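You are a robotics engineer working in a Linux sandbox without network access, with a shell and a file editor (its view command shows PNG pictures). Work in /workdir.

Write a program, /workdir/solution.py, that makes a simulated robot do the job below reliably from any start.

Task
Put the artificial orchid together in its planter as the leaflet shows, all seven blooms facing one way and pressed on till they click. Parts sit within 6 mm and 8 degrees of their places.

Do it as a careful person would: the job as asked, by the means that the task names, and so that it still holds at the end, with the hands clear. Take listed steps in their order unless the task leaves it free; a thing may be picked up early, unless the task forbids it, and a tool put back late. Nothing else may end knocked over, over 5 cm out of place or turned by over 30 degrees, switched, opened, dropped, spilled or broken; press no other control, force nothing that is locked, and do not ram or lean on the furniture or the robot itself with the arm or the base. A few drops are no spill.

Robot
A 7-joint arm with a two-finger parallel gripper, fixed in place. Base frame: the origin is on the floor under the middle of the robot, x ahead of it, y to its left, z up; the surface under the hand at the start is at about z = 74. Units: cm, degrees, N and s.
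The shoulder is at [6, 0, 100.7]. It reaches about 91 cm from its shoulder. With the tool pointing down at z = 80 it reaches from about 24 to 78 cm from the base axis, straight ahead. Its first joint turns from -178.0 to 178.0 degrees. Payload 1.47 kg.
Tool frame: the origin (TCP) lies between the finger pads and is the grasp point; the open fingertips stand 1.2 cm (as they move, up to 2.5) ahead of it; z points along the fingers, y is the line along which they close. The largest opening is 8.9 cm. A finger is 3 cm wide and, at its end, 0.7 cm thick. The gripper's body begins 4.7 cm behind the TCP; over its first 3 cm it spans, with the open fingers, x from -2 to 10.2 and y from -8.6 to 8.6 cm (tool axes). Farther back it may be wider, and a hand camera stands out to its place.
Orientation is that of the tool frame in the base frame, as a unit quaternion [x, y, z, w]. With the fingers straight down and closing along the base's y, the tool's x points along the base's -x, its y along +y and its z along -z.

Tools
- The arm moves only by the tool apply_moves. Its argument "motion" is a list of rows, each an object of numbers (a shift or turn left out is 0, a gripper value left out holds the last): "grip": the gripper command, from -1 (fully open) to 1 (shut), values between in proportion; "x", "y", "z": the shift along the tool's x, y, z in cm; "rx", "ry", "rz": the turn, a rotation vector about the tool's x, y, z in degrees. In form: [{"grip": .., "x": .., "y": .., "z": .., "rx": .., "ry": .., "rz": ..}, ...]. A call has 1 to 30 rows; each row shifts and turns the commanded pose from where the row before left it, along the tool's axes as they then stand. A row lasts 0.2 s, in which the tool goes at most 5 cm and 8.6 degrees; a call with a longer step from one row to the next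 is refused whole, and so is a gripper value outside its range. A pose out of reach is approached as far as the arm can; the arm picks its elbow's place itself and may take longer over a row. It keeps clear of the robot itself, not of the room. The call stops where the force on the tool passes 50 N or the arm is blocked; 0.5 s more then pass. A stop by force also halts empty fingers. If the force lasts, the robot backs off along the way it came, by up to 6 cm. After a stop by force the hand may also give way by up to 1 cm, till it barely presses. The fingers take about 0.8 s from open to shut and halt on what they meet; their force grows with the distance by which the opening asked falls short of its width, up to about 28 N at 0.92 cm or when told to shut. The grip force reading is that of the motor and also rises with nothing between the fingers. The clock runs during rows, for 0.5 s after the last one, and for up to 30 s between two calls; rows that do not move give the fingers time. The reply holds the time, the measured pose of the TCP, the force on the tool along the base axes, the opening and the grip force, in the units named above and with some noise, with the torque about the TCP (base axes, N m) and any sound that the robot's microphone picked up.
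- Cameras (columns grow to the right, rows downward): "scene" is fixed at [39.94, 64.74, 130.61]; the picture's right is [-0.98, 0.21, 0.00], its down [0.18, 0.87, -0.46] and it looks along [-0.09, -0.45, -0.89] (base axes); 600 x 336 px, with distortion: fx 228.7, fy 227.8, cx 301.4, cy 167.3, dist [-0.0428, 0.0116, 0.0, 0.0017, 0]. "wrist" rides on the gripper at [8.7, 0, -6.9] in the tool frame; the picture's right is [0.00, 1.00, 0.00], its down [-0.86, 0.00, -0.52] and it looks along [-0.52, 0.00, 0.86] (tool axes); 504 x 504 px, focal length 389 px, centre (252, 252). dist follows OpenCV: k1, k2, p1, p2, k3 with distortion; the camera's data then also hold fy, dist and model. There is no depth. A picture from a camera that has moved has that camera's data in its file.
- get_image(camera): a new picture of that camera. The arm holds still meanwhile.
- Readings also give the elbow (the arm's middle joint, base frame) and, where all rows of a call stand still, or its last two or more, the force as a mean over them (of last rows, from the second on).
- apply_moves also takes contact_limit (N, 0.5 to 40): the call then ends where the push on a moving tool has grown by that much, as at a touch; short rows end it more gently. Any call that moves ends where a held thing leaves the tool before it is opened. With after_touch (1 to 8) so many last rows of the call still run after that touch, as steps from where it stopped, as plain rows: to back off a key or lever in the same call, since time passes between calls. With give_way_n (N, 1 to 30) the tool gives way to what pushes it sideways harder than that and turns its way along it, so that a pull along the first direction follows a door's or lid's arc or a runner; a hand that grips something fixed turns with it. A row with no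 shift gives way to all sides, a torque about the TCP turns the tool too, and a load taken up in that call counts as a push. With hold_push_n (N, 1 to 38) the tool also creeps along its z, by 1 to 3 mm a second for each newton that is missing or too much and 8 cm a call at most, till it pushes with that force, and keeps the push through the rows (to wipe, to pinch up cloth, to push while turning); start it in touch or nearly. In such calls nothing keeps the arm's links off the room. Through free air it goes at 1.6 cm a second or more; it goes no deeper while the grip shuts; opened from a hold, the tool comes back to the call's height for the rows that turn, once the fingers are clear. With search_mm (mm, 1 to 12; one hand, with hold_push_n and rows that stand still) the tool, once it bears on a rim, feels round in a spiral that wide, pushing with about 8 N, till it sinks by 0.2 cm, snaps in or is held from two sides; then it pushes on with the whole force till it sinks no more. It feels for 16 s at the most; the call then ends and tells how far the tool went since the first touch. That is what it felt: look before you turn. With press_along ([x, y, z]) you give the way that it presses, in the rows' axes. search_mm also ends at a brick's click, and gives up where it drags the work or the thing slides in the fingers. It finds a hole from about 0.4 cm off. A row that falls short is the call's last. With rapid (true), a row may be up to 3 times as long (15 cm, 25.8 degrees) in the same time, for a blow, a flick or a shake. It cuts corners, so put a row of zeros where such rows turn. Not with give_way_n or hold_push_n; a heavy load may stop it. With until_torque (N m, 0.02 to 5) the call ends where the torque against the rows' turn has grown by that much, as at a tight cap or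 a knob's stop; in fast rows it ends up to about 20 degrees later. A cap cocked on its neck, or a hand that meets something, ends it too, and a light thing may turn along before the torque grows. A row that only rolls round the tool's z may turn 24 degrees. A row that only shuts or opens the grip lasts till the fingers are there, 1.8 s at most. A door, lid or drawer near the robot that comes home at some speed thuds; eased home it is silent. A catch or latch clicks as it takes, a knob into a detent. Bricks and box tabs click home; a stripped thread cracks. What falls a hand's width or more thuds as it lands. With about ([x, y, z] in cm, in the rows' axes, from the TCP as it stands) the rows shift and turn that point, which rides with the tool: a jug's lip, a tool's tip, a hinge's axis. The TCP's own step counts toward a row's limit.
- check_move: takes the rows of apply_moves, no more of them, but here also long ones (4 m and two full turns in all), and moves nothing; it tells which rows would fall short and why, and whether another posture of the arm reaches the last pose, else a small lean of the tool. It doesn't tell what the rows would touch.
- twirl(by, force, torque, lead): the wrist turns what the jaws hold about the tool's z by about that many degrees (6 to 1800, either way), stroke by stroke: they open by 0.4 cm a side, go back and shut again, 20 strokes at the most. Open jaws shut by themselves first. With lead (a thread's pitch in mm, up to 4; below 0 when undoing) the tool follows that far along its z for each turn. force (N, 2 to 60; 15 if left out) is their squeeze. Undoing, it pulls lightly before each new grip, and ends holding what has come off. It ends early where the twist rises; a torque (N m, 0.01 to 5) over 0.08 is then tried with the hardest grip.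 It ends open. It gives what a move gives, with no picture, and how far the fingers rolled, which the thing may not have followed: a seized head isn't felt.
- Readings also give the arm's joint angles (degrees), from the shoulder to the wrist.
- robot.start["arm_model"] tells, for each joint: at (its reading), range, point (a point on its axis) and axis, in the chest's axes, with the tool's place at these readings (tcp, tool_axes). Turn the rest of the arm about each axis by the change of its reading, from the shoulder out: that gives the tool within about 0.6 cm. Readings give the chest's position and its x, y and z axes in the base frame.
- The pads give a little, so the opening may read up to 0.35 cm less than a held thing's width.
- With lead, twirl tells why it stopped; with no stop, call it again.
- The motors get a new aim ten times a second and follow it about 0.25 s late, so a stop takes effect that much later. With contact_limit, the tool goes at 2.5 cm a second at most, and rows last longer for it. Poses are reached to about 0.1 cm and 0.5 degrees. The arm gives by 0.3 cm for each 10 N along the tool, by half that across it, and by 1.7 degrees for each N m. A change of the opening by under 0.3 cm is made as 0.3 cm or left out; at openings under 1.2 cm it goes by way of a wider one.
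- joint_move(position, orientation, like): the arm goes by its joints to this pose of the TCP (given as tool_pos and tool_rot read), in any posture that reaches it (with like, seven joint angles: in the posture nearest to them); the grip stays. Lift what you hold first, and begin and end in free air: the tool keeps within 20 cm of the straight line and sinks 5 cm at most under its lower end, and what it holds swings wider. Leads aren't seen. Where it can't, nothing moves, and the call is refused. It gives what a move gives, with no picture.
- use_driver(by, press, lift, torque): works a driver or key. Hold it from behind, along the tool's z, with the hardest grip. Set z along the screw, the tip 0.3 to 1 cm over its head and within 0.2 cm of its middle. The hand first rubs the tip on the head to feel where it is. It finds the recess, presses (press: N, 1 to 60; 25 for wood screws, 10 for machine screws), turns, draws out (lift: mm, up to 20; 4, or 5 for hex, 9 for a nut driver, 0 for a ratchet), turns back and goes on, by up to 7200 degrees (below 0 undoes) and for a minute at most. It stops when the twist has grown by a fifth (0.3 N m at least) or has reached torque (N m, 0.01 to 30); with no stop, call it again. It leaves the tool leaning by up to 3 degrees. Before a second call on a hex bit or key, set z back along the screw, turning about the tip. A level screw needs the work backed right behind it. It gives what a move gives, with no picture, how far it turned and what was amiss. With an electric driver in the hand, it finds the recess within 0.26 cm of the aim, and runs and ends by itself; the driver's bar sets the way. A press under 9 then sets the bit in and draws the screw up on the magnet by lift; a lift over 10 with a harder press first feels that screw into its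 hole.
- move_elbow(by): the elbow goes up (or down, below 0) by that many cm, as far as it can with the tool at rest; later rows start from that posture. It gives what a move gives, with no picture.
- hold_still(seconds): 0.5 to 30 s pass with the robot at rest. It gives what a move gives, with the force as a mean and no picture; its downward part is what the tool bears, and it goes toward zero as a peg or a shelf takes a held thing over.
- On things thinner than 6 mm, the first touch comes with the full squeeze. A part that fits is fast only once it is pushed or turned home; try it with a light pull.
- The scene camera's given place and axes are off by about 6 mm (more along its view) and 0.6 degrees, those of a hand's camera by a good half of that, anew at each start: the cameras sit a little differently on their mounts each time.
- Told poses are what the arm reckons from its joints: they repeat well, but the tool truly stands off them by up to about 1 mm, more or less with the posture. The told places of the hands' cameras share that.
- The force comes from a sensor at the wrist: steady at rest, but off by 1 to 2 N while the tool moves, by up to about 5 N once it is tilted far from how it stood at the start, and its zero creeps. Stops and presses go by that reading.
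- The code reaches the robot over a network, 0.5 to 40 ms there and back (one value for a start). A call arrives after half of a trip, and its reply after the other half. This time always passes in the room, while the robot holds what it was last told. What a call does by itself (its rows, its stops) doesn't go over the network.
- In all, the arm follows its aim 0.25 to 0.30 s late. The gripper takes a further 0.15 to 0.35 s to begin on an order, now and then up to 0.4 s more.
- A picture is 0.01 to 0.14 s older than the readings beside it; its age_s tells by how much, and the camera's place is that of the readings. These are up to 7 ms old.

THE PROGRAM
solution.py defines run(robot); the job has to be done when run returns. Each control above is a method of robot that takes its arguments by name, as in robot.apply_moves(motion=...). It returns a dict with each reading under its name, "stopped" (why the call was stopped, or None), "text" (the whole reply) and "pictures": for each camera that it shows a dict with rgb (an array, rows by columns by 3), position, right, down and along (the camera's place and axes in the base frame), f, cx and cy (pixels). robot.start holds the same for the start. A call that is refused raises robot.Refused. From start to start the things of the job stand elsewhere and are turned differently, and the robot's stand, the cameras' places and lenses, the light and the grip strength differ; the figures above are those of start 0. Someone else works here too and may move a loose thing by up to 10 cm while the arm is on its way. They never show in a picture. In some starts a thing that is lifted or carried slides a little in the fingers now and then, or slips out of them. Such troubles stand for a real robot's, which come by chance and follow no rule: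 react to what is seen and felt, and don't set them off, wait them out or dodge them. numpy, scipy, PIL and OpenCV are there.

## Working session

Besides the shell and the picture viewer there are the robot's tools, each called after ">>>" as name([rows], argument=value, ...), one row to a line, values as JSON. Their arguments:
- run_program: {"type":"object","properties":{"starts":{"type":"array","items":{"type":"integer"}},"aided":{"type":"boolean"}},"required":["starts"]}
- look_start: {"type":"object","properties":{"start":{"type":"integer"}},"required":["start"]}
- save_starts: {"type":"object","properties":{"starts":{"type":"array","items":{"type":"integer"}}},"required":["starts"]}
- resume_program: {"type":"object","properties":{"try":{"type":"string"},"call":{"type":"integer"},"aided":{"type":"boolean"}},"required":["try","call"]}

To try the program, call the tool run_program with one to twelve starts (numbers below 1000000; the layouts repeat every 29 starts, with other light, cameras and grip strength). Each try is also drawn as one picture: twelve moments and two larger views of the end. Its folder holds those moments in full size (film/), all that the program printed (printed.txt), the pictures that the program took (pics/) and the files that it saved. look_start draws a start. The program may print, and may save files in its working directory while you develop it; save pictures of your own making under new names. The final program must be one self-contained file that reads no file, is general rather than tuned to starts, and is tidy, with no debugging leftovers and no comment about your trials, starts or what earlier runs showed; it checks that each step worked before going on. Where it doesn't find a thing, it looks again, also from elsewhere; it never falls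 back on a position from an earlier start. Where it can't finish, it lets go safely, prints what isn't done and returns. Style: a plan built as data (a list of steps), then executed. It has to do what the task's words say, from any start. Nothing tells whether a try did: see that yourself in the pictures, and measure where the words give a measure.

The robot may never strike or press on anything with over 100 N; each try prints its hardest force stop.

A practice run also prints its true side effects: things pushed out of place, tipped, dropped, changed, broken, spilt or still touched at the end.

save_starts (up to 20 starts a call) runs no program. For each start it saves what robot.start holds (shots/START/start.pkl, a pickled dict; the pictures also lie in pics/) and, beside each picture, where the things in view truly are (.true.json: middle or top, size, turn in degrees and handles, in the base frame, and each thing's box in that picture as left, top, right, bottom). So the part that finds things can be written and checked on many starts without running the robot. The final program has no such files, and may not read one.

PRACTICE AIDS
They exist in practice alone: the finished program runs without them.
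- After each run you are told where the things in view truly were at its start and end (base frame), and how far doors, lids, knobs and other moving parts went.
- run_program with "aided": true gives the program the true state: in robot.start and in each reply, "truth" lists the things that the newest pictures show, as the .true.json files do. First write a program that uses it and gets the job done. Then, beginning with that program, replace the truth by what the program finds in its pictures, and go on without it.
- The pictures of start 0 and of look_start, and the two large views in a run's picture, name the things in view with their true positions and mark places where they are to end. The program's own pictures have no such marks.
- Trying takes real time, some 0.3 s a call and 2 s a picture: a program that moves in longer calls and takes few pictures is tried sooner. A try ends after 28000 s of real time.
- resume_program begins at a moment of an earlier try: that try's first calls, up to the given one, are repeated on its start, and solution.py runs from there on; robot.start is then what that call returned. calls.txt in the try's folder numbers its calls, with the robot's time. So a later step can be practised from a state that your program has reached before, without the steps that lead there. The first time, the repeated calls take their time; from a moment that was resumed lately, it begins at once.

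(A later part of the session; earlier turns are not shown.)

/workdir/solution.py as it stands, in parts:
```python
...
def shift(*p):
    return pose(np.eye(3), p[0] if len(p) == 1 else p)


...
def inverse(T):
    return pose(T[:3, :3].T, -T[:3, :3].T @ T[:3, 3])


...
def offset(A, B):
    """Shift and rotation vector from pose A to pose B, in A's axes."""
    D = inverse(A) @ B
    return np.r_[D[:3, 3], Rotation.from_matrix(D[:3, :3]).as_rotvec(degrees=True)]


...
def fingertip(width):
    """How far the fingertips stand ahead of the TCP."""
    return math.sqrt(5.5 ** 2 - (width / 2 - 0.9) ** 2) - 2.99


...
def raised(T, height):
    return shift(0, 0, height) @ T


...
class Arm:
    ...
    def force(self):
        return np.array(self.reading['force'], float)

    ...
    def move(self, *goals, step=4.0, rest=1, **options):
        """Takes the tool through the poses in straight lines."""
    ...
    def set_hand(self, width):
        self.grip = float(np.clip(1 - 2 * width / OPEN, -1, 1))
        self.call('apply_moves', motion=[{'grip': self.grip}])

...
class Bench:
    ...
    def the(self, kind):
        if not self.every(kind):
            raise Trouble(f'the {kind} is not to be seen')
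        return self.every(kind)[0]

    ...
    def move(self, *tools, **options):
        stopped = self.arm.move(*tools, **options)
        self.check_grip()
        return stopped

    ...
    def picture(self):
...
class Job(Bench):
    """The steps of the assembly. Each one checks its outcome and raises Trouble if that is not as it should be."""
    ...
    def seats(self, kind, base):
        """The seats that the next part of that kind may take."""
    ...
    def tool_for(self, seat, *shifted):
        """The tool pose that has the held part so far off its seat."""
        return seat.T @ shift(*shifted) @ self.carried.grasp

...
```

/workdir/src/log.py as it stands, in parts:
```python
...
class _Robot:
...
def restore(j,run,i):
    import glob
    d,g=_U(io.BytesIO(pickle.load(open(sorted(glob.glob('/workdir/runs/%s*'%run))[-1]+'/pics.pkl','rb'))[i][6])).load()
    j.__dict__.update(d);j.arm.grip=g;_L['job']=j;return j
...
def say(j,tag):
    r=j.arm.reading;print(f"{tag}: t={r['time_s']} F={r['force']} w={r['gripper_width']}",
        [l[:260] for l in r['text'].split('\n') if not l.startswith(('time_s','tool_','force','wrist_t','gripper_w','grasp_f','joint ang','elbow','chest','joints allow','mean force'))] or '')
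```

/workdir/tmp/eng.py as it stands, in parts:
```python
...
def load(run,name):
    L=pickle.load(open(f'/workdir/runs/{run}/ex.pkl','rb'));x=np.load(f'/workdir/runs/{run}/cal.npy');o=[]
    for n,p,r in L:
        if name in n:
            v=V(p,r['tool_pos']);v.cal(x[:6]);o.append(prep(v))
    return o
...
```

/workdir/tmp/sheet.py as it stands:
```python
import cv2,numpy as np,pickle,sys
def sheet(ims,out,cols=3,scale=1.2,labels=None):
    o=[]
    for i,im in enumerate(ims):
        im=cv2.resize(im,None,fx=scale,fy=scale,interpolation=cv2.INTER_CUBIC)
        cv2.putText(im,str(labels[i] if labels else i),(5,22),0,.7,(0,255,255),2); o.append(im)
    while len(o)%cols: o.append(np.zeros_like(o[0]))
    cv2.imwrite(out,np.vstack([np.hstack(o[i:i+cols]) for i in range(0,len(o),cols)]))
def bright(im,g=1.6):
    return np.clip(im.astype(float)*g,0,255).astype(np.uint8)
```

```bash
cd /workdir && cat prog/h_*.py; cat src/log.py; cat tmp/ed.py tmp/st.py tmp/sum.py
```

```text
# ---------------------------------------------------------------- the job
JOINTS = {  # how deep a part goes in, the push that means a touch, and the offsets from which its seat is sighted
    'moss': (2.57, 6, [(0, 7, 5), (0, 0, 5), (0, 0, 3.3)]),
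    'leaf': (PEG, 2, [(0, 0, 4.5), (0, 0, 8), (0, 0, 2.6)]),
    'spike': (PEG, 2, [(0, 0, 4.5), (0, 0, 8), (0, 0, 2.6)]),
    'bloom': (PIN_TOP - PIN_FOOT, 2, [(0, 0, 3), (0, 0, 7), (0, 0, 1.25)]),
}
REST_HEIGHT = 1.3
FACING = {'short spike': 90, 'tall spike': -90}


def overreach(moss, socket):
    """By how much the pins would be out of easy reach with the short spike in that socket of the moss."""
    pins = np.concatenate([apply(moss @ SOCKETS['spike'][i], SHAPES[kind].seats)
                           for kind, i in (('short spike', socket), ('tall spike', 1 - socket))]) - SHOULDER
    return np.maximum(0, np.hypot(length(pins[:, :2]) - 7.6, pins[:, 2] + 29.5) - 61.4).sum()


def overhang(moss, bloom):
    """By how much the finished orchid would stand in the way of a hand over that bloom."""
    x, y, _ = apply(inverse(moss), bloom.place)
    return max(0, 11 - math.hypot(max(0, abs(x) - 17), y))


class Job(Bench):
    """The steps of the assembly. Each one checks its outcome and raises Trouble if that is not as it should be."""

    def vacant(self, seats):
        return [seat for seat in seats if all(length(thing.place - seat.T[:3, 3]) > 1.2
                                              for thing in self.things if thing.base is seat.base)]

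    def seats(self, kind, base):
        """The seats that the next part of that kind may take."""
        if kind == 'moss':
            return self.vacant([Seat(base, upright(0, 0, MOSS_HEIGHT, yaw)) for yaw in (0, 180)])
        if kind == 'bloom':
            pins = sorted(base.shape.seats, key=lambda pin: pin[2])
            return self.vacant([Seat(base, upright(*pin, FACING[base.kind])) for pin in pins])[:1]
        if kind == 'short spike':
            costs = [overreach(base.T, socket) for socket in (0, 1)]
            return [Seat(base, T) for T, cost in zip(SOCKETS['spike'], costs) if cost < min(costs) + 1]
        return self.vacant([Seat(base, T) for T in SOCKETS.get(kind, SOCKETS['spike'])])

    def stands(self, part):
        """The places in the racks where a part can wait to be gripped anew."""
        seats = [Seat(rack, local @ turn(Z, yaw)) for rack in self.things if rack.kind in RACKS
                 for local in {T.tobytes(): T for kind, T in RACKS[rack.kind]
                               if (kind == 'bloom') == (part.kind == 'bloom')}.values()
                 for yaw in (0, 90, 180, 270) if part.kind != 'moss']
        points = thin_out(part.shape.skin, 0.8)
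        return [seat for seat in seats if ball_room(self.besides(part, seat.base, self.the('room')), apply(seat.T, points)[None],
                                                    np.zeros(len(points)))[0] > 0.8]

    def rests(self, part, ups):
        """Roomy places on the table where a part can be laid with one of those directions of its own up."""
        spots = np.array([polar(radius, azimuth, 0) for radius, azimuth in grid(range(44, 69, 3), range(-60, 100, 3))])
        points, room, seats = thin_out(part.shape.skin, 1.5), self.the('room'), []
        for up, yaw in itertools.product(ups, range(0, 360, 45)):
            T = turn(Z, yaw) @ inverse(frame(up, np.roll(up, 1) + 0.1, part.shape.middle))
            T[2, 3] += TABLE + REST_HEIGHT - apply(T, part.shape.hull)[:, 2].min()
            lying = spots[:, None] + apply(T, points)
            on_table = np.flatnonzero((self.ground.find_simplex(lying[..., :2]) >= 0).all(1))
            gaps = ball_room(self.besides(part, room), lying[on_table], np.zeros(len(points)))
            if gaps.max(initial=0) > 1.5:
                best = on_table[np.argmax(np.where(gaps > 1.5, gaps - 0.1 * np.abs(length(spots[on_table]) - 53), -9))]
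                seats.append(Seat(room, shift(spots[best]) @ T))
        return seats

    # ---- planning
    def plan(self, part, seats):
        return plan_transfer(part, seats, self.besides(part), self.arm.joints, self.carried)

    def plan_over_rack(self, part, seats):
        """A transfer to a stand from which the part can go on to one of the seats; the cost is that of both."""
        stands = self.stands(part)
        for _ in range(5):
            first = self.plan(part, stands)
            if not first:
                return None
            onward = plan_transfer(Thing(part.kind, first.seat.T), seats, self.besides(part), self.arm.joints)
            if onward:
                first.cost += onward.cost + 30
                return first
            stands.remove(first.seat)
        return None

    def plan_over_table(self, part, _):
        """A transfer that lays a leaf where it is easier to take: on its side, or else as it lies now."""
        for ups in ([resting_up(part.shape, side) for side in (Y, -Y)], [part.T[2, :3]]):
            transfer = self.plan(part, self.rests(part, ups))
            if transfer:
                transfer.cost += 250
                return transfer
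        return None

    def delay(self, part):
        """A cost that puts off a part that gave trouble, and brings forward a bloom that will be hard to get at."""
        return 40 * part.failures - (25 * overhang(self.the('moss').T, part) if part.kind == 'bloom' else 0)

    def choose(self, kind, seats):
        """The next transfer that brings a part of that kind nearer to one of the seats."""
        parts = [self.held] if self.held else [part for part in self.every(kind) if not part.base or part.base.kind in RACKS]
        if not parts:
            raise Trouble(f'no {kind} is to be seen')
        for part in parts:
            if not (part.seat or part.examined or self.held):
                self.examine(part)
        best = None
        plans = [(self.plan, 80), (self.plan_over_rack, 300), (self.plan_over_table, 450)]
        for plan, good_enough in plans if kind.endswith('leaf') else plans[:2]:
            for part in sorted(parts, key=lambda part: (self.delay(part), length(part.place - SHOULDER))):
                transfer = plan(part, seats) if not best or best.cost > good_enough else None
                if transfer:
                    transfer.cost += self.delay(part) - min(map(self.delay, parts))
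                    best = cheapest([best, transfer])
        if not best:
            raise Trouble(f'the hand has no way to put a {kind} in its place')
        return best

    # ---- handling
    def take(self, transfer):
        """Shuts the fingers on the part where it stands."""
        part, family, standoff = transfer.part, transfer.family, STANDOFF[transfer.part.sort]
        part.failures += 1
        self.arm.set_hand(family.opening)
        start, ways = pick_ways(part.T @ transfer.grasp @ family.skew, standoff)
        if not self.go([start], ways):
            raise Trouble(f'the arm cannot get to the {part.kind}')
        view, part.examined = self.picture(), False
        if part.base and part.base.kind in RACKS:
            self.track(part.base, [view])
        if self.track(part, [view]) is False:
            raise Trouble(f'the {part.kind} is not where it was')
        tool = part.T @ transfer.grasp @ family.skew
        self.move(backed(tool, 0.8 * standoff), step=1, rest=0)
        if self.move(tool, step=0.5, contact_limit=4) and apart(self.arm.tool, tool)[0] > 0.4:
            self.move(backed(tool, standoff), step=1)
            raise Trouble(f'the fingers met something beside the {part.kind}')
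        self.arm.set_hand(0)
        if not max(0.15, family.width - 0.6) < self.arm.width < family.width + 0.6:
            self.arm.set_hand(family.opening)
            self.move(backed(tool, standoff), step=1)
            raise Trouble(f'the fingers did not close on the {part.kind}')
        x, _, z, _, lean, _ = offset(tool, self.arm.tool)
        transfer.grasp = transfer.grasp @ nudge([x, 0, z, 0, lean, 0])
        part.failures = 0

    def pick(self, transfer):
        self.take(transfer)
        self.carried, transfer.part.seat = transfer, None
        self.move(raised(self.arm.tool, STANDOFF[transfer.part.sort]), step=1)
        self.track_hold(self.picture())

    def tool_for(self, seat, *shifted):
        """The tool pose that has the held part so far off its seat."""
        return seat.T @ shift(*shifted) @ self.carried.grasp

    def sight(self, seat, offsets):
        """Follows the held part and its base in pictures taken with the part at each of the offsets."""
        views = []
        for away in offsets:
            self.move(self.tool_for(seat, *away), step=1.5)
            views.append(self.picture())
            self.track_hold(views[-1])
            if self.track(seat.base, views) is False:
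                raise Trouble(f'the {seat.base.kind} is not where it was')

    def place(self, seat):
        """Brings the held part over its seat, sets it in and lets go."""
        part = self.held
        depth, touch, offsets = JOINTS[part.sort]
        ways = place_ways(self.tool_for(seat, 0, 0, 0), STANDOFF[part.sort])[1]
        x, y, z = offsets[0]
        if not self.go([self.tool_for(seat, x, side * y, z) for side in ((1, -1) if y else (1,))], ways):
            raise Trouble(f'the arm cannot bring the {part.kind} to its place')
        self.sight(seat, [offset(seat.T, part.T)[:3]] + offsets[1:])
        for _ in range(4):
            self.move(self.tool_for(seat, 0, 0, offsets[-1][2] - 0.1), step=0.3)
            self.move(self.tool_for(seat, 0, 0, -0.1), step=0.3, contact_limit=touch)
            if offset(seat.T, part.T)[2] > depth - 0.35:
                self.feel_for_hole(touch)
            if self.push_home(seat, depth):
                return self.release(seat)
            self.move(raised(self.arm.tool, offsets[1][2] - offset(seat.T, part.T)[2]), step=0.7)
            self.sight(seat, offsets[1:])
        self.move(self.tool_for(seat, *offsets[1]), step=1)
        raise Trouble(f'the {part.kind} does not go into its place')

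    def lay_down(self, seat):
        """Lowers the held part to the table as far as the fingers allow, and lets go."""
        part, tool = self.held, self.tool_for(seat, 0, 0, 0)
        start, ways = place_ways(tool, STANDOFF[part.sort])
        if not self.go([start], ways):
            raise Trouble(f'the arm cannot lay the {part.kind} down')
        drop = min(REST_HEIGHT, hand_room(self.besides(), tool[None], self.carried.family.opening)[0] - 0.25)
        self.move(raised(tool, -drop), step=0.5, contact_limit=3)
        part.T = raised(part.T, TABLE - apply(part.T, part.shape.hull)[:, 2].min())
        self.let_go()

    def let_go(self):
        transfer, self.carried = self.carried, None
        self.arm.set_hand(transfer.family.opening)
        self.move(backed(self.arm.tool, STANDOFF[transfer.part.sort]), step=1)

    def feel_for_hole(self, push):
        self.arm.call('apply_moves', motion=[{'grip': self.arm.grip}] * 3, hold_push_n=push, search_mm=3,
                      press_along=(-self.arm.tool[2, :3]).tolist())
        self.check_grip()

    def push_home(self, seat, depth):
        """Tells whether the part has entered its seat and could be pushed to the bottom of it."""
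        part = self.held
        if offset(seat.T, part.T)[2] > depth - 0.35:
            return False
        if part.kind == 'bloom' and seat.base.sort == 'spike':
            return self.click_on()
        self.track_hold(self.picture())
        miss = offset(seat.T, part.T)
        if 0.25 < miss[2] < depth - 0.35 and length(miss[:2]) < 0.7:
            self.move(raised(self.arm.tool, -miss[2] - 0.1), step=0.2, contact_limit=8)
            self.track_hold(self.picture())
            miss = offset(seat.T, part.T)
        return miss[2] < 0.6 and length(miss[:2]) < 0.7

    def click_on(self):
        """Presses the bloom down bit by bit till it clicks, and eases off."""
        start, zero = self.arm.tool, self.arm.force
        for _ in range(16):
            self.move(raised(self.arm.tool, -0.2), rest=2)
            if 'snap' in self.arm.reading['text'] or 'click' in self.arm.reading['text']:
                self.move(start, step=0.2)
                return True
            if self.arm.force[2] - zero[2] > 24:
                break
        return False

    def release(self, seat):
        part = self.held
        self.let_go()
        part.seat, part.T = seat, seat.T
        if self.track(part, [self.picture()], (0.9, 0.5, 0.3, 0.15, 0.1), 0.35) is False or not part.sits_true:
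            part.failures += 1
            raise Trouble(f'the {part.kind} does not sit in its place')

    # ---- steps
    def fitted(self, kind, base):
        return [part for part in self.every(kind) if part.base and part.base.kind == base]

    def fit_parts(self, kind, base, count):
        """Fits parts of a kind to the base till it has so many."""
        for _ in range(4 * count):
            if len(self.fitted(kind, base)) >= count:
                return
            seats = self.seats(kind, self.the(base))
            if not self.held:
                self.pick(self.choose(kind, seats))
            seat = self.choose(kind, seats).seat
            if seat.base.kind == 'room':
                self.lay_down(seat)
            else:
                self.place(seat)
        raise Trouble(f'no grip brings the {kind} to its place')

    def strain(self, moss):
        """How hard it would be to fit the blooms with the moss at that pose."""
        crowding = sorted(overhang(moss, bloom) for bloom in self.every('bloom'))
        crowding[-2:] = [max(0.3 * amount, amount - 1.5) for amount in crowding[-2:]]
        return min(overreach(moss, 0), overreach(moss, 1)) + sum(crowding)

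    def make_room(self):
        """Slides the planter, by its moss, if the pins would be out of reach or the blooms hard to get at."""
        moss, planter = self.the('moss'), self.the('planter')
        for _ in range(3):
            if self.held or self.strain(moss.T) < 1.5 or len(self.family(moss)) > 5:
                return
            transfer = plan_transfer(moss, [Seat(moss, np.eye(4))], self.besides(moss), self.arm.joints)
            goal = self.better_place(transfer, self.family(planter)) if transfer else None
            if goal is None:
                return
            self.take(transfer)
            self.move(goal @ transfer.grasp, step=0.6)
            self.relocate(moss, self.arm.tool @ inverse(transfer.grasp))
            self.arm.set_hand(transfer.family.opening)
            self.move(backed(self.arm.tool, STANDOFF['moss']), step=1)
            if not self.track(moss, [self.picture()]):
                raise Trouble('the planter did not follow the hand')

    def better_place(self, transfer, movers):
        """A pose of the moss that strains the arm less, and to which planter and hand have a free way, or None."""
        def cost(goal):
            distance, twist = apart(moss.T, goal)
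            return 6 * self.strain(goal) + distance + 0.2 * twist

        def room(poses, points):
            return ball_room(others, apply(poses, points), np.zeros(len(points))).min()
        moss, others = transfer.part, self.besides(self.the('room'), *movers)
        body = thin_out(np.concatenate([moss.local(apply(thing.T, thing.shape.skin)) for thing in movers]), 1.0)
        leaves = thin_out(np.concatenate([apply(T, SHAPES[kind].skin) for kind in ('long leaf', 'short leaf')
                                          for T in SOCKETS[kind]]), 1.0)
        goals = [shift(x, y, 0) @ moss.T @ turn(Z, yaw * math.hypot(x, y))
                 for x, y, yaw in grid(range(-24, 25, 2), range(-24, 25, 2), (0, -1, 1))]
        for goal in sorted(goals, key=cost):
            if cost(goal) > cost(moss.T) - 3:
                return None
            way = np.array(between(moss.T, goal, 8))
            if (room(way, body) > 1.2 and room(way[-1:], np.r_[body, leaves]) > 2 and self.ground.find_simplex(goal[:2, 3]) >= 0
                    and hand_room(others, way @ transfer.grasp, transfer.family.opening).min() > 1.2):
                return goal
        return None

    def inspect(self):
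        """Looks the orchid over from all round."""
        moss = self.the('moss')
        views = self.look(moss.place + 10 * Z, 3, 32)
        for part in self.family(moss):
            if self.track(part, views, enough=0.4) is False or not part.sits_true:
                part.failures += 1
                raise Trouble(f'a {part.kind} does not sit in its place')

    def give_up(self):
        """Lays down what the hand holds, and tells what is not done."""
        with contextlib.suppress(Trouble):
            transfer = self.held and self.plan_over_table(self.held, [])
            if transfer:
                self.lay_down(transfer.seat)
        if self.held:
            self.arm.move(raised(self.arm.tool, TABLE - self.arm.tool[2, 3]), step=1, contact_limit=3)
            self.let_go()
        for step, *arguments in PLAN:
            if step is Job.fit_parts and len(self.fitted(*arguments[:2])) < arguments[2]:
                kind, base, count = arguments
                print(f'Not done: the {base} has {len(self.fitted(kind, base))} of {count} of the part "{kind}".')
        print('The orchid has not passed its last check.')


PLAN = [
    (Job.survey,),
    (Job.fit_parts, 'moss', 'planter', 1),
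    (Job.make_room,),
    (Job.fit_parts, 'long leaf', 'moss', 2),
    (Job.fit_parts, 'short leaf', 'moss', 2),
    (Job.make_room,),
    (Job.fit_parts, 'short spike', 'moss', 1),
    (Job.fit_parts, 'bloom', 'short spike', 3),
    (Job.fit_parts, 'tall spike', 'moss', 1),
    (Job.fit_parts, 'bloom', 'tall spike', 4),
    (Job.inspect,),
]
ROUNDS = 4


def run(robot):
    """Goes through the plan, and after any trouble through it again; steps that are done do nothing."""
    job = Job(robot)
    for _ in range(ROUNDS):
        try:
            for step, *arguments in PLAN:
                step(job, *arguments)
        except (Trouble, robot.Refused) as trouble:
            print(f'Looking again: {trouble}.')
        else:
            print('The orchid is put together.')
            return
    job.give_up()


import pickle, time, traceback, sys
_L={'pics':[],'depth':0,'job':None,'on':0};_F=open('log.txt','w')
def note(*a):
    j=_L['job'];print('%6.1f'%(j.arm.reading['time_s'] if j else 0),' '*_L['depth'],*a,file=_F,flush=True)
def _d(x):
    if isinstance(x,Thing): return x.kind+str(x.place.round(1).tolist()).replace(' ','')
    if isinstance(x,Seat): return 'seat:'+x.base.kind+str(x.local[:3,3].round(1).tolist()).replace(' ','')+'%.0f'%yaw_of(x.local)
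    if isinstance(x,Transfer): return f"<{_d(x.part)} {x.family.name}{offset(np.eye(4),x.family.skew)[3]:.0f} lean {angle((x.part.T@x.grasp)[:3,2],-Z):.0f}/{angle((x.seat.T@x.grasp)[:3,2],-Z):.0f} {_d(x.seat)} cost {x.cost:.0f}>"
    if isinstance(x,(list,tuple)): return '[%d]'%len(x)
    if isinstance(x,np.ndarray): return str(x[:3,3].round(1)) if x.shape==(4,4) else ''
    if isinstance(x,View): return ''
    return str(x)
def _state():
    j=_L['job'];return (j.camera.mount,j.camera.gain,[(t.kind,t.T.copy()) for t in j.things])
def _wrap(cls,name,quiet=False):
    f=getattr(cls,name,None)
    if f is None: return
    def g(s,*a,**k):
        _L['job']=s;t0=time.process_time()
        if not quiet: note(name,*map(_d,a))
        _L['depth']+=1
        try: r=f(s,*a,**k)
        except Trouble as e:
            if not getattr(e,'told',0): note('TROUBLE',e);e.told=1
            raise
        finally: _L['depth']-=1
        dt=time.process_time()-t0
        if quiet==1 or (quiet==2 and not r): note(name,*map(_d,a),'->',_d(r),'(%.0fs)'%dt if dt>2 else '')
        return r
    setattr(cls,name,g)
_fit=fit
def fit(thing,views,others,*a,**k):
    r=_fit(thing,views,others,*a,**k)
    if _L['on']: _L['fits'].append((round(float(r[1]),2),int(r[2])))
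    return r
def _wrapfit(name):
    f=getattr(Bench,name)
    def g(s,*a,**k):
        t=s.held if name=='track_hold' else a[0];T=t.T.copy();_L['on']=1;_L['fits']=[]
        try: r=f(s,*a,**k)
        finally: _L['on']=0
        F=_L['fits'];note(' #%d'%(len(_L['pics'])-1),name,t.kind,r,F[0] if len(F)==1 else (F[0],max(F[1:]),len(F)),(t.place-T[:3,3]).round(2),offset(T,t.T)[3:].round(1),_err(t))
        if _L['pics']: _L['pics'][-1][3]=_state();_L['pics'][-1][6]=_dump(s)
        return r
    setattr(Bench,name,g)
_NAME={'stone planter':'planter','moss block':'moss','leaf block':'leaf rack','spike block':'spike rack','bloom peg block':'bloom rack','short flower spike':'short spike','tall flower spike':'tall spike','orchid bloom':'bloom'}
def _err(t):
    c=apply(t.T,(t.shape.hull.min(0)+t.shape.hull.max(0))/2)
    D=[c-x['centre'] for x in _L.get('truth') or () if isinstance(x,dict) and _NAME.get(x['name'],x['name'])==t.kind]
    return 'err '+str(min(D,key=length).round(1)) if D else ''
_feel=Job.feel_for_hole
def _feel2(s,*a):
    t=s.arm.reading['time_s'];_feel(s,*a);note('  feel %.0fs'%(s.arm.reading['time_s']-t),[l.split(': ',1)[1][:40] for l in s.arm.reading['text'].split('\n') if l.startswith(('the tool went','stopped'))])
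Job.feel_for_hole=_feel2
_rel=Job.release
def _rel2(s,seat): note('  SEATED',s.held.kind,s.carried.family.name,seat.base.kind,offset(seat.T,s.held.T).round(2));return _rel(s,seat)
Job.release=_rel2
_wrapfit('track');_wrapfit('track_hold')
for n in ('survey','examine','pick','place','release','make_room','click_on','fit_parts','inspect','lay_down','give_up'): _wrap(Job,n)
for n in ('plan','plan_over_rack','plan_over_table','choose','push_home','better_place'): _wrap(Job,n,1)
for n in ('go',): _wrap(Job,n,2)
_pic=Bench.picture
def _picture(s):
    _L['job']=s;v=_pic(s);p=_L['last']
    _L['pics'].append([sys._getframe(1).f_code.co_name,{k:x for k,x in p.items() if k!='rgb'},{k:x for k,x in s.arm.reading.items() if k not in ('pictures','truth')},_state(),_L.get('truth'),_L['calls'],_dump(s)])
    return v
Bench.picture=_picture
_move=Bench.move
def _mv(s,*T,**k):
    r=_move(s,*T,**k)
    if k.get('contact_limit') or k.get('give_way_n') or k.get('rest')==2:
        note('  move',k.get('contact_limit',''),'left',(T[-1][:3,3]-s.arm.tool[:3,3]).round(2),'F',s.arm.force,'w',s.arm.width,'STOP' if r else '')
    return r
Bench.move=_mv
class _Robot:
    def __init__(s,r): s.r=r;s.start=r.start;s.Refused=r.Refused;_L['calls']=0
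    def __getattr__(s,n):
        def g(**k):
            try: r=getattr(s.r,n)(**k)
            except s.r.Refused as e: note('REFUSED',n,str(e)[:30],np.round(k.get('like',0)));raise
            _L['calls']+=1
            if n=='get_image': _L['last']=r['pictures'][k['camera']];_L['truth']=r.get('truth')
            else:
                x=[l[:160] for l in r['text'].split('\n') if l.startswith('heard')]
                if x or (r['stopped'] and not k.get('contact_limit')): note('  !!',n,'call',_L['calls'],r['stopped'],x,'F',r['force'],'w',r['gripper_width'])
                if n=='apply_moves' and len(k['motion'])==1 and k['motion'][0]=={'grip':1.0}: note('  shut w',r['gripper_width'],'F',r['force'])
            return r
        return g
_run=run
PLAN=[(getattr(Job,f.__name__),*a) for f,*a in PLAN]
def run(robot):
    try: _run(_Robot(robot))
    except Exception: note(traceback.format_exc());print(traceback.format_exc()[-400:])
    finally:
        note('END cpu %.0f'%time.process_time(),[(t.kind,t.base.kind) for t in _L['job'].things if t.base and t.base.kind not in RACKS].__len__())
        pickle.dump(_L['pics'],open('pics.pkl','wb'))
def _mkthing(kind): return Thing(kind,None)
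def _mkfam(kind,i): return grasps_of(kind)[i]
class _P(pickle.Pickler):
    def persistent_id(s,o):
        if isinstance(o,(Block,Part)): return ('s',[k for k,v in SHAPES.items() if v is o][0])
        if isinstance(o,Grasps): return ('g',)+[(k,i) for k in list(STOCK)+['moss'] if k==_L['job'].carried.part.kind for i,f in enumerate(grasps_of(k)) if f is o][0]
        if isinstance(o,type) and o in (Thing,Seat,Transfer,Camera): return ('c',o.__name__)
    def reducer_override(s,o):
        if isinstance(o,(Thing,Seat,Transfer,Camera)): return (object.__new__,(type(o),),dict(o.__dict__))
        return NotImplemented
class _U(pickle.Unpickler):
    def persistent_load(s,p): return SHAPES[p[1]] if p[0]=='s' else globals()[p[1]] if p[0]=='c' else grasps_of(p[1])[p[2]]
import io
def _dump(j):
    b=io.BytesIO();_P(b).dump(({k:v for k,v in j.__dict__.items() if k!='arm'},j.arm.grip));return b.getvalue()
def restore(j,run,i):
    import glob
    d,g=_U(io.BytesIO(pickle.load(open(sorted(glob.glob('/workdir/runs/%s*'%run))[-1]+'/pics.pkl','rb'))[i][6])).load()
    j.__dict__.update(d);j.arm.grip=g;_L['job']=j;return j
def restore_old(j,run,i,fam):
    import glob
    n,p,r,(m,g,th),tr,call=pickle.load(open(sorted(glob.glob('/workdir/runs/%s*'%run))[-1]+'/pics.pkl','rb'))[i][:6]
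    j.camera.mount,j.camera.gain=m,g;j.things=[Thing(k,T) for k,T in th];j.sweeps=j.calibrated=1;j.arm.grip=1.;_L['job']=j
    t=min([t for t in j.things if isinstance(t.shape,Part) or t.kind=="moss"],key=lambda t:length(t.middle-j.arm.tool[:3,3]))
    j.carried=Transfer(t,grasps_of(t.kind)[fam],inverse(t.T)@j.arm.tool,None,0);return j
def say(j,tag):
    r=j.arm.reading;print(f"{tag}: t={r['time_s']} F={r['force']} w={r['gripper_width']}",
        [l[:260] for l in r['text'].split('\n') if not l.startswith(('time_s','tool_','force','wrist_t','gripper_w','grasp_f','joint ang','elbow','chest','joints allow','mean force'))] or '')

def sub(p,a,b,n=1):
    p=_f(p);s=open(p).read();assert a in s,(p,a);open(p,'w').write(s.replace(a,b) if n==0 else s.replace(a,b,n))
def cut(p,a,b,new):
    p=_f(p);s=open(p).read();i=s.index(a);j=s.index(b,i) if b else len(s);open(p,'w').write(s[:i]+new+s[j:])
def _f(p):
    import glob
    return p if '/' in p else glob.glob('/workdir/prog/'+p+'*')[0]
exec(open('/workdir/tmp/lib.py').read())
import io
_src=open('/workdir/src/log.py').read();exec(_src[_src.index('class _U('):_src.index('import io')])
def state(run,i):
    run=run.replace('/','_start');P=pickle.load(open(rd(run)+'/pics.pkl','rb'))[i]
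    class R: start=P[2]
    j=Job(R);d,g=_U(io.BytesIO(P[6])).load();j.__dict__.update(d);j.arm.grip=g
    return j
import sys,glob,re
# compact per-placement summary; with a second argument only the unusual lines
brief=len(sys.argv)>2
for d in sorted(glob.glob('/workdir/runs/%s*'%sys.argv[1])):
    print('==',d.split('/')[-1]);cur=''
    def flush():
        global cur
        if cur and (not brief or re.search(r'[!<R]|\{(?!snap)|S\(0\.[4-9]|\d\d°|[5-9]°|c[3-9]\d\d|room',cur) or cur.count(' t')>1+cur.startswith(' ')+('tall' in cur[:12])): print(cur)
        cur=''
    for l in open(d+'/log.txt'):
        t=l[:6].strip();b=l[6:].strip()
        m=re.match(r'pick <(.*?)\[.*?\] ([\w-]+) lean (\S+) seat:(.*?)\[.* cost (\d+)',b)
        if m: flush();cur=f"{float(t):.0f} {m[1]} {m[2]} {m[3]}>{m[4]} c{m[5]}:"
        elif b.startswith('shut w'): cur+=' w'+b.split()[2]
        elif re.match(r'move [2-3]',b): cur+=' t'+re.findall(r'-?\d+\.\d*',b.split('left')[1].split(']')[0])[2]
        elif b.startswith('feel'): cur+=' f'+b.split()[1]+'('+re.findall(r'-?\d+\.\d+',b.split(']')[0]+' 0.0')[-2]+(')' if 'sank' in b else ' '+b.split("', '")[-1][:14]+')' if "', '" in b else ' none)') if 'feel 0s' not in b and re.findall(r'\[-?\d',b) else ' f?'
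        elif b.startswith('SEATED'): V=list(map(float,b[b.index('[')+1:-1].split()));cur+=' S(%.2f %.2f %.0f°)'%((V[0]**2+V[1]**2)**.5,V[2],sum(x*x for x in V[3:])**.5)
        elif b.startswith('TROUBLE'): cur+=' !%s@%.0f'%(b[8:],float(t));flush()
        elif b.startswith('!!') and 'it sank' in b: pass
        elif b.startswith('!!'): cur+=' {'+re.sub(r'.*call \d+ ','',b)[:60].split(' F [')[0].replace("None ['heard: ",'').replace("']",'')+'}'
        elif b.startswith('REFUSED'): cur+=' R'
        elif re.search(r'#\d+ track.* False',b): cur+=' <'+re.sub(r' ?track| False','',b.split('[')[0]).strip()+'>'
        elif b.startswith('END') or 'Error' in l: flush();print(l.strip()[:150])
```

```bash
cd /workdir && awk '$1>1040 && $1<1180' runs/036_start41/log.txt | cut -c1-170 | head -90; cat tmp/lib.py | head -40
```

```text
1040.8      #132 track bloom True (0.94, 96) [-0.02  0.04  0.  ] [-0.1  0.6  0.1] err [-0.   0.2 -0.1]
1040.8    plan bloom[38.6,-56.3,77.1] [1] -> <bloom[38.6,-56.3,77.1] cap0 lean 2/1 seat:tall spike[11.9,0.0,19.0]-90 cost 90> 
1040.8    plan bloom[45.3,-52.9,77.1] [1] -> <bloom[45.3,-52.9,77.1] cap0 lean 2/1 seat:tall spike[11.9,0.0,19.0]-90 cost 95> 
1040.8    plan bloom[45.4,-59.7,77.1] [1] -> <bloom[45.4,-59.7,77.1] cap0 lean 2/1 seat:tall spike[11.9,0.0,19.0]-90 cost 247> 
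1040.8   choose bloom [1] -> <bloom[38.6,-56.3,77.1] cap0 lean 2/1 seat:tall spike[11.9,0.0,19.0]-90 cost 90> 
1040.8   pick <bloom[38.6,-56.3,77.1] cap0 lean 2/1 seat:tall spike[11.9,0.0,19.0]-90 cost 90>
1052.7     #133 track bloom rack True (0.97, 34) [-0.03  0.    0.01] [ 0.  -0.  -0.1] err [ 0.   0.  -1.3]
1052.7     #133 track bloom True (0.98, 96) [ 0.03  0.01 -0.02] [-0.3  1.4 -0.1] err [-0.2 -0.  -0.1]
1056.2      move 4 left [ 0.01 -0.02  0.02] F [0.4 0.  0. ] w 2.72 
1056.2      shut w 1.43 F [0.6, 0.0, 0.0]
1060.1     #134 track_hold bloom True ((0.69, 89), (1.0, 93), 3) [ 0.03 -0.01  0.05] [ 0.3 -0.6  0.5] err [-0.2  0.  -0.1]
1060.1    plan bloom[38.6,-56.3,80.1] [1] -> <bloom[38.6,-56.3,80.1] cap0 lean 4/2 seat:tall spike[11.9,0.0,19.0]-90 cost 37> 
1060.1   choose bloom [1] -> <bloom[38.6,-56.3,80.1] cap0 lean 4/2 seat:tall spike[11.9,0.0,19.0]-90 cost 37> 
1060.1   place seat:tall spike[11.9,0.0,19.0]-90
1070.2     #135 track_hold bloom True ((1.0, 93), (1.0, 93), 3) [-0.  0. -0.] [0. 0. 0.] err [-0.   0.2 -0.1]
1070.2     #135 track tall spike True (0.92, 296) [-0.04  0.01 -0.01] [ 0.1 -0.   0.2] err [-0.1 -0.   0.1]
1072.8     #136 track_hold bloom True ((1.0, 93), (1.0, 94), 3) [-0.  0. -0.] [0. 0. 0.] err [-0.1  0.2 -0. ]
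1072.8     #136 track tall spike True (0.89, 668) [ 0.02 -0.    0.  ] [-0.   0.   0.1] err [-0.1 -0.   0.1]
1075.5     #137 track_hold bloom True ((1.0, 93), (1.0, 91), 3) [-0.  0. -0.] [0. 0. 0.] err [ 0.   0.2 -0. ]
1075.5     #137 track tall spike True (0.89, 895) [ 0.01  0.   -0.01] [-0.  0. -0.] err [-0.1 -0.   0. ]
1078.4      move 2 left [ 0.02 -0.01 -0.23] F [-0.1  0.3  0.7] w 1.43 STOP
1078.4     click_on
1079.6        move  left [ 0.03  0.02 -0.16] F [-1.7  0.3  3.9] w 1.43 
1080.7        move  left [-0.03 -0.02 -0.2 ] F [-3.5  0.4  6.6] w 1.43 
1081.8        move  left [ 0.09  0.02 -0.15] F [-5.3  0.5 10.2] w 1.43 
1083.0        move  left [ 0.03  0.01 -0.16] F [-7.2  0.7 13.5] w 1.43 
1084.1        move  left [ 0.01  0.02 -0.1 ] F [-7.1  0.7 14. ] w 1.43 
1085.3        move  left [ 0.04  0.04 -0.12] F [-8.8  0.9 16.8] w 1.43 
1086.4        move  left [0.02 0.02 0.  ] F [-8.7  1.  17.2] w 1.43 
1087.5        move  left [-0.05 -0.01  0.  ] F [-8.6  1.  16.8] w 1.43 
1088.7        move  left [0.01 0.05 0.07] F [-8.7  1.1 16.4] w 1.43 
1089.8        move  left [ 0.   -0.02 -0.08] F [-8.6  1.  17.6] w 1.43 
1090.9        move  left [ 0.05  0.02 -0.17] F [-9.7  1.5 20.3] w 1.43 
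1092.1        move  left [-0.01  0.01 -0.19] F [-12.6   1.5  24.6] w 1.43 
1093.2        move  left [ 0.03  0.03 -0.18] F [-13.4   1.7  26.5] w 1.43 
1093.2    push_home seat:tall spike[11.9,0.0,19.0]-90 0.89 -> False 
1098.3     #138 track_hold bloom True ((0.0, 93), (1.0, 95), 3) [-0.03 -0.02  0.89] [-0.4  0.4  0.2] err [-0.1  0.2 -0. ]
1098.3     #138 track tall spike True (0.87, 378) [0.06 0.03 0.02] [-0.2 -0.2 -0.1] err [-0.1 -0.   0.1]
1101.4     #139 track_hold bloom True ((0.99, 92), (0.99, 93), 3) [ 0.  0. -0.] [ 0.  0. -0.] err [-0.   0.2 -0.1]
1101.4     #139 track tall spike True (0.87, 612) [ 0.04 -0.01 -0.04] [ 0.   0.1 -0. ] err [-0. -0.  0.]
1104.3      move 2 left [-0.02  0.01 -0.27] F [-0.1  0.2  0.6] w 1.43 STOP
1104.3     click_on
1105.5        move  left [ 0.01  0.03 -0.18] F [-1.6  0.3  3.4] w 1.43 
1106.6        move  left [ 0.    0.06 -0.16] F [-3.6  0.6  7.2] w 1.43 
1107.7        move  left [ 0.02 -0.07 -0.19] F [-4.7  0.5  9.4] w 1.43 
1108.9        move  left [ 0.    0.05 -0.2 ] F [-6.9  0.8 13.5] w 1.43 
1110.0        move  left [ 0.07  0.06 -0.16] F [-8.6  1.  17.1] w 1.43 
1111.2        move  left [ 0.01 -0.04 -0.2 ] F [-11.1   1.   21.1] w 1.43 
1112.3        move  left [ 0.05  0.09 -0.15] F [-12.7   1.8  24.5] w 1.43 
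1113.4        move  left [ 0.03 -0.01 -0.18] F [-13.7   1.6  26.7] w 1.43 
1113.4    push_home seat:tall spike[11.9,0.0,19.0]-90 0.89 -> False 
1118.3     #140 track_hold bloom True ((1.0, 92), (0.99, 94), 3) [-0.  0. -0.] [-0.  0.  0.] err [-0.1  0.1 -0.1]
1118.3     #140 track tall spike True (0.86, 356) [-0.04  0.02  0.05] [ 0.1 -0.1  0. ] err [-0.1  0.   0.1]
1121.0     #141 track_hold bloom True ((0.99, 92), (1.0, 94), 3) [-0.  0. -0.] [-0.  0.  0.] err [-0.1  0.2 -0.1]
1121.0     #141 track tall spike True (0.87, 594) [ 0.04 -0.01 -0.05] [-0.   0.1  0. ] err [-0.1  0.   0. ]
1123.9      move 2 left [ 0.04  0.06 -0.22] F [0.3 0.2 0.2] w 1.43 STOP
1123.9     click_on
1125.0        move  left [ 0.04  0.02 -0.15] F [-1.4  0.3  3.3] w 1.43 
1126.2        move  left [-0.02  0.   -0.2 ] F [-3.3  0.4  6.2] w 1.43 
1127.3        move  left [ 0.03  0.03 -0.19] F [-5.   0.5 10.1] w 1.43 
1128.5        move  left [ 0.02  0.03 -0.18] F [-7.   0.6 13.7] w 1.43 
1129.6        move  left [ 0.06  0.04 -0.16] F [-8.7  0.9 17.2] w 1.43 
1130.7        move  left [ 0.04 -0.07 -0.19] F [-10.8   1.1  21.3] w 1.43 
1131.9        move  left [ 0.03  0.09 -0.17] F [-11.9   1.3  23.7] w 1.43 
1133.0        move  left [ 0.04  0.02 -0.18] F [-13.6   1.5  27.2] w 1.43 
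1133.0    push_home seat:tall spike[11.9,0.0,19.0]-90 0.89 -> False 
1137.9     #142 track_hold bloom True ((1.0, 92), (1.0, 94), 3) [-0.  0. -0.] [0. 0. 0.] err [-0.1  0.1 -0.1]
1137.9     #142 track tall spike True (0.85, 351) [-0.06  0.02  0.04] [-0.  -0.2 -0. ] err [-0.1  0.   0.1]
1140.6     #143 track_hold bloom True ((0.99, 92), (1.0, 94), 3) [ 0.  0. -0.] [ 0.  0. -0.] err [-0.1  0.2 -0.1]
1140.6     #143 track tall spike True (0.88, 588) [ 0.04 -0.02 -0.03] [0.  0.1 0. ] err [-0.1 -0.   0. ]
1143.5      move 2 left [ 0.02  0.01 -0.17] F [0.2 0.2 0.5] w 1.43 STOP
1143.5     click_on
1144.7        move  left [ 0.02  0.02 -0.17] F [-1.5  0.2  3.6] w 1.43 
1145.8        move  left [ 0.02  0.03 -0.18] F [-3.3  0.7  7.6] w 1.43 
1146.9        move  left [-0.01  0.   -0.2 ] F [-5.   0.9 10.3] w 1.43 
1148.1        move  left [ 0.04  0.02 -0.21] F [-7.   1.  13.8] w 1.43 
1149.2        move  left [ 0.04  0.04 -0.17] F [-8.9  1.2 17.4] w 1.43 
1150.3        move  left [ 0.02 -0.04 -0.19] F [-11.1   1.2  21.3] w 1.43 
1151.5        move  left [ 0.05  0.06 -0.15] F [-12.2   1.5  24.6] w 1.43 
1151.5    push_home seat:tall spike[11.9,0.0,19.0]-90 0.89 -> False 
1156.4     #144 track_hold bloom True ((1.0, 92), (1.0, 94), 3) [-0.  0. -0.] [-0.  0.  0.] err [-0.1  0.2 -0. ]
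1156.4     #144 track tall spike True (0.87, 350) [-0.04  0.03  0.03] [ 0.1 -0.1 -0. ] err [-0.1  0.1  0.1]
1159.1     #145 track_hold bloom True ((0.99, 92), (1.0, 94), 3) [-0.  0. -0.] [-0.  0.  0.] err [-0.   0.2 -0.1]
1159.1     #145 track tall spike True (0.89, 589) [ 0.04 -0.02 -0.03] [0.  0.1 0. ] err [-0.1  0.   0. ]
1161.2    TROUBLE the bloom does not go into its place
1161.2  give_up
1161.2    plan bloom[32.0,-18.0,108.1] [16] -> <bloom[32.0,-18.0,108.1] cap0 lean 1/65 seat:room[27.4,-46.5,76.6]82 cost 83> 
1161.2   plan_over_table bloom[32.0,-18.0,108.1] [0] -> <bloom[32.0,-18.0,108.1] cap0 lean 1/65 seat:room[27.4,-46.5,76.6]82 cost 333> 
1161.2   lay_down seat:room[27.4,-46.5,76.6]82
1175.8      move 3 left [ 0.04  0.04 -0.  ] F [1.2 0.9 0.2] w 1.43 
import glob,json,pickle,sys,time
for _f in sorted(glob.glob('/workdir/prog/*.py')): exec(compile(open(_f).read(),_f,'exec'))
sys.path.insert(0,'/workdir/tmp')
from sheet import sheet
def rundir(s): return sorted(glob.glob(f'/workdir/runs/0[12][0189]_start{s}/ex.pkl'))[-1][:-7]
def rawlog(s): return pickle.load(open(rundir(s)+'/ex.pkl','rb'))
def truth_of(s): return pickle.load(open(rundir(s)+'/truth.pkl','rb'))
NAME={'stone planter':'planter','moss block':'moss','leaf block':'leaf rack','spike block':'spike rack','bloom peg block':'bloom rack','leaflet':'leaflet','long leaf':'long leaf','short leaf':'short leaf','short flower spike':'short spike','tall flower spike':'tall spike','orchid bloom':'bloom'}
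def views_of(L,cam=None):
    cam=cam or Camera();V=[]
    for n,p,r in L:
        v=View(cam,p,r['tool_pos'],r['gripper_width']);v.name=n;V.append(v)
    return cam,V
def draw(v,things,S=1,g=.7,pts=()):
    im=cv2.resize(((np.clip(v.image[:,:,::-1],0,255)/255.)**g*255).astype('u1'),None,fx=S,fy=S,interpolation=cv2.INTER_CUBIC)
    for t in things:
        if t.kind=='room' or np.dot(t.middle-v.T[:3,3],v.T[:3,2])<3: continue
        for c,p,n in Sight(v,t,[]).expected(t.T):
            for q in v.project(apply(t.T,p)):
                if np.abs(q).max()<2000: cv2.circle(im,(int((q[0]+.5)*S),int((q[1]+.5)*S)),1 if S>1 else 0,(0,0,255) if 'short' not in t.kind else (255,255,0),-1)
    for q in pts: cv2.circle(im,(int((q[0]+.5)*S),int((q[1]+.5)*S)),1,(255,0,0),-1)
    return im
def crop(v,t,things,S=3,R=None):
    im=draw(v,things,S);c=(v.project(t.middle)*S).astype(int);R=R or 200
    im=cv2.copyMakeBorder(im,R,R,R,R,0);c=np.clip(c,0,504*S)
    return im[c[1]:c[1]+2*R,c[0]:c[0]+2*R]
def central(V,t): return sorted(V,key=lambda v:length(v.project(t.middle)-(252,200))+1000*(np.dot(t.middle-v.T[:3,3],v.T[:3,2])<3))
def loadblk(s,name='blk'):
    cam,V=views_of(rawlog(s));cam.mount,cam.gain,th=pickle.load(open(f'/workdir/tmp/{name}{s}.pkl','rb'))
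    return cam,V,[v for v in V if v.name=='survey'],[Thing(k,T) for k,T in th]

def rd(run): return sorted(glob.glob('/workdir/runs/%s*'%run))[-1]
def picview(run,i,cache={}):
    d=rd(run)
    if d not in cache: cache[d]=pickle.load(open(d+'/pics.pkl','rb'))
    n,p,r,(m,g,th),tr,call=cache[d][i][:6]
    F=sorted(glob.glob(d+'/pics/*_wrist.png'))[1:]
    p=dict(p,rgb=cv2.imread(F[i])[:,:,::-1])
    cam=Camera();cam.mount,cam.gain=m,g
    v=View(cam,p,r['tool_pos'],r['gripper_width']);v.name=n;v.truth=tr;v.reading=r;v.call=call
```

```bash
cd /workdir && cat tmp/clicks.py; python tmp/clicks.py 'spike' 036 | tail -70
```

```text
import sys,glob,re,math
for d in sorted(sum((glob.glob('/workdir/runs/%s*'%a) for a in sys.argv[2:]),[])):
    seat=None;tr=None
    for l in open(d+'/log.txt'):
        b=l[6:].strip()
        if b.startswith('place seat'): seat=b[11:]
        elif b.startswith('click_on'): tr=[];snap=''
        elif tr is not None and 'snap' in b: snap='*'
        elif tr is not None and b.startswith('move  left'):
            F=list(map(float,b.split('F [')[1].split(']')[0].split()));tr.append('%.0f/%.0f%s'%(F[2],math.hypot(*F[:2]),snap))
        elif tr is not None and b.startswith('push_home'):
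            if re.search(sys.argv[1],seat): print(d[-2:],seat[:1]+seat.split('[')[1].split(',')[0],' '.join(tr))
            tr=None
31 s13.5 3/2 4/2 6/3 7/3 9/5 10/5 11/5 13/6 14/6 15/6*
31 s3.0 4/1 6/1 9/2 10/2 13/2 14/2 16/3*
31 s8.3 3/1 5/2 6/3 8/3 9/4 12/4 13/5 14/5*
31 t-4.0 3/2 6/2 7/3 9/3 11/3 14/3 16/4*
31 t11.9 3/1 4/2 7/2 8/3 10/4 12/5 13/5*
31 t1.4 3/1 6/1 8/1 10/1 12/1 14/1 16/1*
31 t6.7 3/1 5/1 7/2 9/2 12/3 13/3 15/3*
32 s13.5 4/0 5/2 6/2 8/3 9/3 10/3 12/4 13/5 14/5 16/5*
32 s3.0 4/1 6/1 9/1 10/1 13/1 15/1 16/1*
32 s8.3 3/0 5/1 7/1 8/2 10/2 12/3 13/3 15/4*
32 t-4.0 3/1 6/1 7/1 9/1 12/2 14/2 16/2*
32 t11.9 3/2 5/3 6/4 8/4 10/5 12/6 14/6 14/7*
32 t1.4 3/2 6/2 9/1 11/1 13/2 15/2 16/2*
32 t6.7 4/2 6/3 8/3 9/3 12/4 13/4 15/4 17/5*
37 s13.5 3/3 5/3 6/4 7/4 8/5 9/5 10/6 12/6 13/7 14/8*
37 s3.0 3/1 5/2 8/2 9/2 11/2 13/2 14/2 16/3*
37 s8.3 2/2 4/2 5/2 8/2 9/3 10/4 11/4*
37 t-4.0 3/1 6/2 7/2 8/2 10/3 12/3 13/4 15/4*
37 t11.9 2/1 4/1 6/1 8/2 9/2 10/3 11/4*
37 t1.4 3/1 6/1 8/1 10/1 11/1 14/1 15/1*
37 t6.7 2/1 4/1 6/1 8/0 10/1 12/2 14/2*
38 s13.5 3/2 4/3 6/3 7/4 8/5 10/5 11/6 12/6 13/7 14/8*
38 s3.0 3/0 6/0 8/1 10/1 12/0 14/1*
38 s8.3 3/1 4/1 6/2 8/3 9/3 11/4 13/5 14/5*
38 t-4.0 3/1 5/1 7/1 10/2 12/2 13/2 16/2*
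38 t11.9 4/2 8/4 10/5 14/8 14/8*
38 t1.4 3/0 6/0 9/1 12/1 14/1 16/1*
38 t6.7 3/1 7/2 9/3 13/4 16/5*
39 s13.5 3/2 4/3 6/3 7/4 8/5 9/5 10/5 12/6 13/6 14/6*
39 s3.0 3/1 5/1 8/1 9/1 11/2 13/2 14/2*
39 s8.3 3/1 5/1 6/2 8/3 9/3 11/3 12/4 14/4*
39 t-4.0 3/1 6/1 7/1 9/1 12/2 14/2 14/3 17/3*
39 t11.9 3/1 5/1 6/2 8/2 9/3 12/4 13/5 14/5*
39 t1.4 4/0 6/0 7/0 10/0 12/1 15/0 16/1*
39 t6.7 3/0 5/1 7/1 9/1 12/2 13/3 15/3 16/3*
40 s13.5 2/3 3/4 4/4 5/5 7/6 8/6 9/6 11/7 12/7*
40 s3.0 2/1 5/1 6/1 8/1 10/2 12/2 13/2 16/3*
40 s8.3 2/1 4/1 5/2 7/3 9/3 11/4 12/4 14/5 14/5*
40 t-4.0 2/1 5/1 7/2 8/2 11/2 12/3 14/3 15/3*
40 t11.9 2/1 4/2 6/2 8/3 9/3 11/4 12/5 13/6 14/6*
40 t1.4 3/0 6/0 8/0 10/0 12/1 13/1 15/1*
40 t6.7 3/1 5/1 6/1 8/2 11/3 12/3 14/4 16/4*
41 s13.5 3/2 4/3 6/4 8/5 8/5 10/6 12/6 13/7 14/8*
41 s3.0 3/0 5/0 7/1 9/1 12/1 14/1 15/2*
41 s8.3 2/1 4/1 6/2 8/3 10/4 12/5 13/4 16/5*
41 t-4.0 3/1 6/2 7/2 10/2 12/2 13/3 16/3*
41 t11.9 4/2 7/4 10/5 14/7 14/7 17/9 17/9 17/9 16/9 18/9 20/10 25/13 26/14
41 t11.9 3/2 7/4 9/5 14/7 17/9 21/11 24/13 27/14
41 t11.9 3/1 6/3 10/5 14/7 17/9 21/11 24/12 27/14
41 t11.9 4/2 8/3 10/5 14/7 17/9 21/11 25/12
```

```bash
cd /workdir && cat mk.sh; python - <<'E'
import pickle
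P=pickle.load(open('runs/036_start41/pics.pkl','rb'))
for i in (89,90,91,92,93,94,135,136,137,138): print(i,P[i][0],P[i][5],P[i][2]['time_s'],P[i][2]['grasp_force'])
P=pickle.load(open('runs/036_start36/pics.pkl','rb'))
for i in range(28,38): print(i,P[i][0],P[i][5],P[i][2]['time_s'],P[i][2]['grasp_force'])
E
head -3 runs/036_start41/calls.txt | cut -c1-200; python - <<'E'
import glob,re
out=[]
for d in sorted(glob.glob('/workdir/runs/036*')):
    tr=None
    for l in open(d+'/log.txt'):
        b=l[6:].strip()
        if b.startswith('place seat'): seat=b[11:]
        elif b.startswith('click_on'): tr=0
        elif tr is not None and b.startswith('move  left'):
            tr+=0.2+float(b.split('left [')[1].split(']')[0].split()[2])
        elif tr is not None and b.startswith('push_home'):
            out.append((seat[:1]+seat.split('[')[1].split(',')[0],round(tr,2)));tr=None
import collections
D=collections.defaultdict(list)
for k,v in out: D[k].append(v)
for k in D: print(k,D[k])
E
```

```text
cd /workdir; cat prog/*.py src/log.py > solution.py; python -c "import ast;ast.parse(open('solution.py').read())"
89 sight 507 717.9 27.3
90 sight 510 720.9 27.2
91 sight 513 724.5 26.8
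92 sight 520 749.3 27.2
93 sight 523 752.5 27.0
94 sight 530 777.0 27.2
135 sight 724 1070.2 27.5
136 sight 727 1072.8 27.9
137 sight 730 1075.5 27.3
138 sight 749 1098.3 28.3
28 release 139 212.0 0.0
29 take 145 231.2 0.2
30 pick 151 238.8 22.3
31 sight 161 280.8 22.2
32 sight 164 284.1 22.4
33 sight 167 287.6 22.5
34 sight 174 312.7 22.1
35 sight 177 316.3 21.9
36 sight 184 340.9 22.2
37 sight 187 344.6 22.2
1 0.8 s apply_moves
2 2.1 s apply_moves
3 3.7 s joint_move
s13.5 [0.78, 0.78, 0.86, 0.76, 0.88, 0.81, 0.64]
s3.0 [0.22, 0.21, 0.26, 0.23, 0.21, 0.22, 0.25]
s8.3 [0.44, 0.46, 0.39, 0.45, 0.48, 0.46, 0.44]
t-4.0 [0.21, 0.2, 0.26, 0.25, 0.26, 0.26, 0.25]
t11.9 [0.43, 0.59, 0.47, 0.26, 0.54, 0.57, 1.16, 0.18, 0.18, 0.13]
t1.4 [0.18, 0.17, 0.15, 0.14, 0.18, 0.16]
t6.7 [0.24, 0.33, 0.34, 0.2, 0.3, 0.29]
```

```bash
cd /workdir && cat > tmp/t1.py <<'E'

def run(robot):
    j=restore(Job(_Robot(robot)),'036_start41',137)
    part=j.held;seat=j.carried.seat
    seat=j.seats('bloom',j.the('tall spike'))[0]
    print('grasp',offset(np.eye(4),j.carried.grasp).round(2))
    j.move(j.tool_for(seat,0,0,1.15),step=0.3)
    j.move(j.tool_for(seat,0,0,-0.1),step=0.3,contact_limit=2)
    say(j,'touch');print(offset(seat.T,part.T).round(2))
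    tool=j.arm.tool;G=j.carried.grasp;j.carried=None
    j.arm.set_hand(2.7);say(j,'open')
    tip=(inverse(seat.T)@tool@shift(0,0,fingertip(1.0)))[2,3]
    print('tip',tip)
    j.move(raised(tool,2.6-tip),step=0.5)
    j.arm.set_hand(0.9);say(j,'narrow')
    j.picture()
    j.move(raised(tool,1.5-tip),step=0.3,contact_limit=2);say(j,'touch');print((inverse(seat.T)@j.arm.tool@shift(0,0,fingertip(j.arm.width)))[:3,3].round(2))
    start=j.arm.tool
    for i in range(14):
        j.move(raised(j.arm.tool,-0.2),rest=2);say(j,'%d %s'%(i,(j.arm.tool-start)[:3,3].round(2)))
        if 'snap' in j.arm.reading['text'] or j.arm.force[2]>28: break
    j.move(start,step=0.2);say(j,'back %s'%(j.arm.tool-start)[:3,3].round(2))
    j.move(raised(j.arm.tool,3),step=1);say(j,'up')
    j.picture()
E
cat prog/*.py src/log.py tmp/t1.py > solution.py
```

```text
(no output)
```

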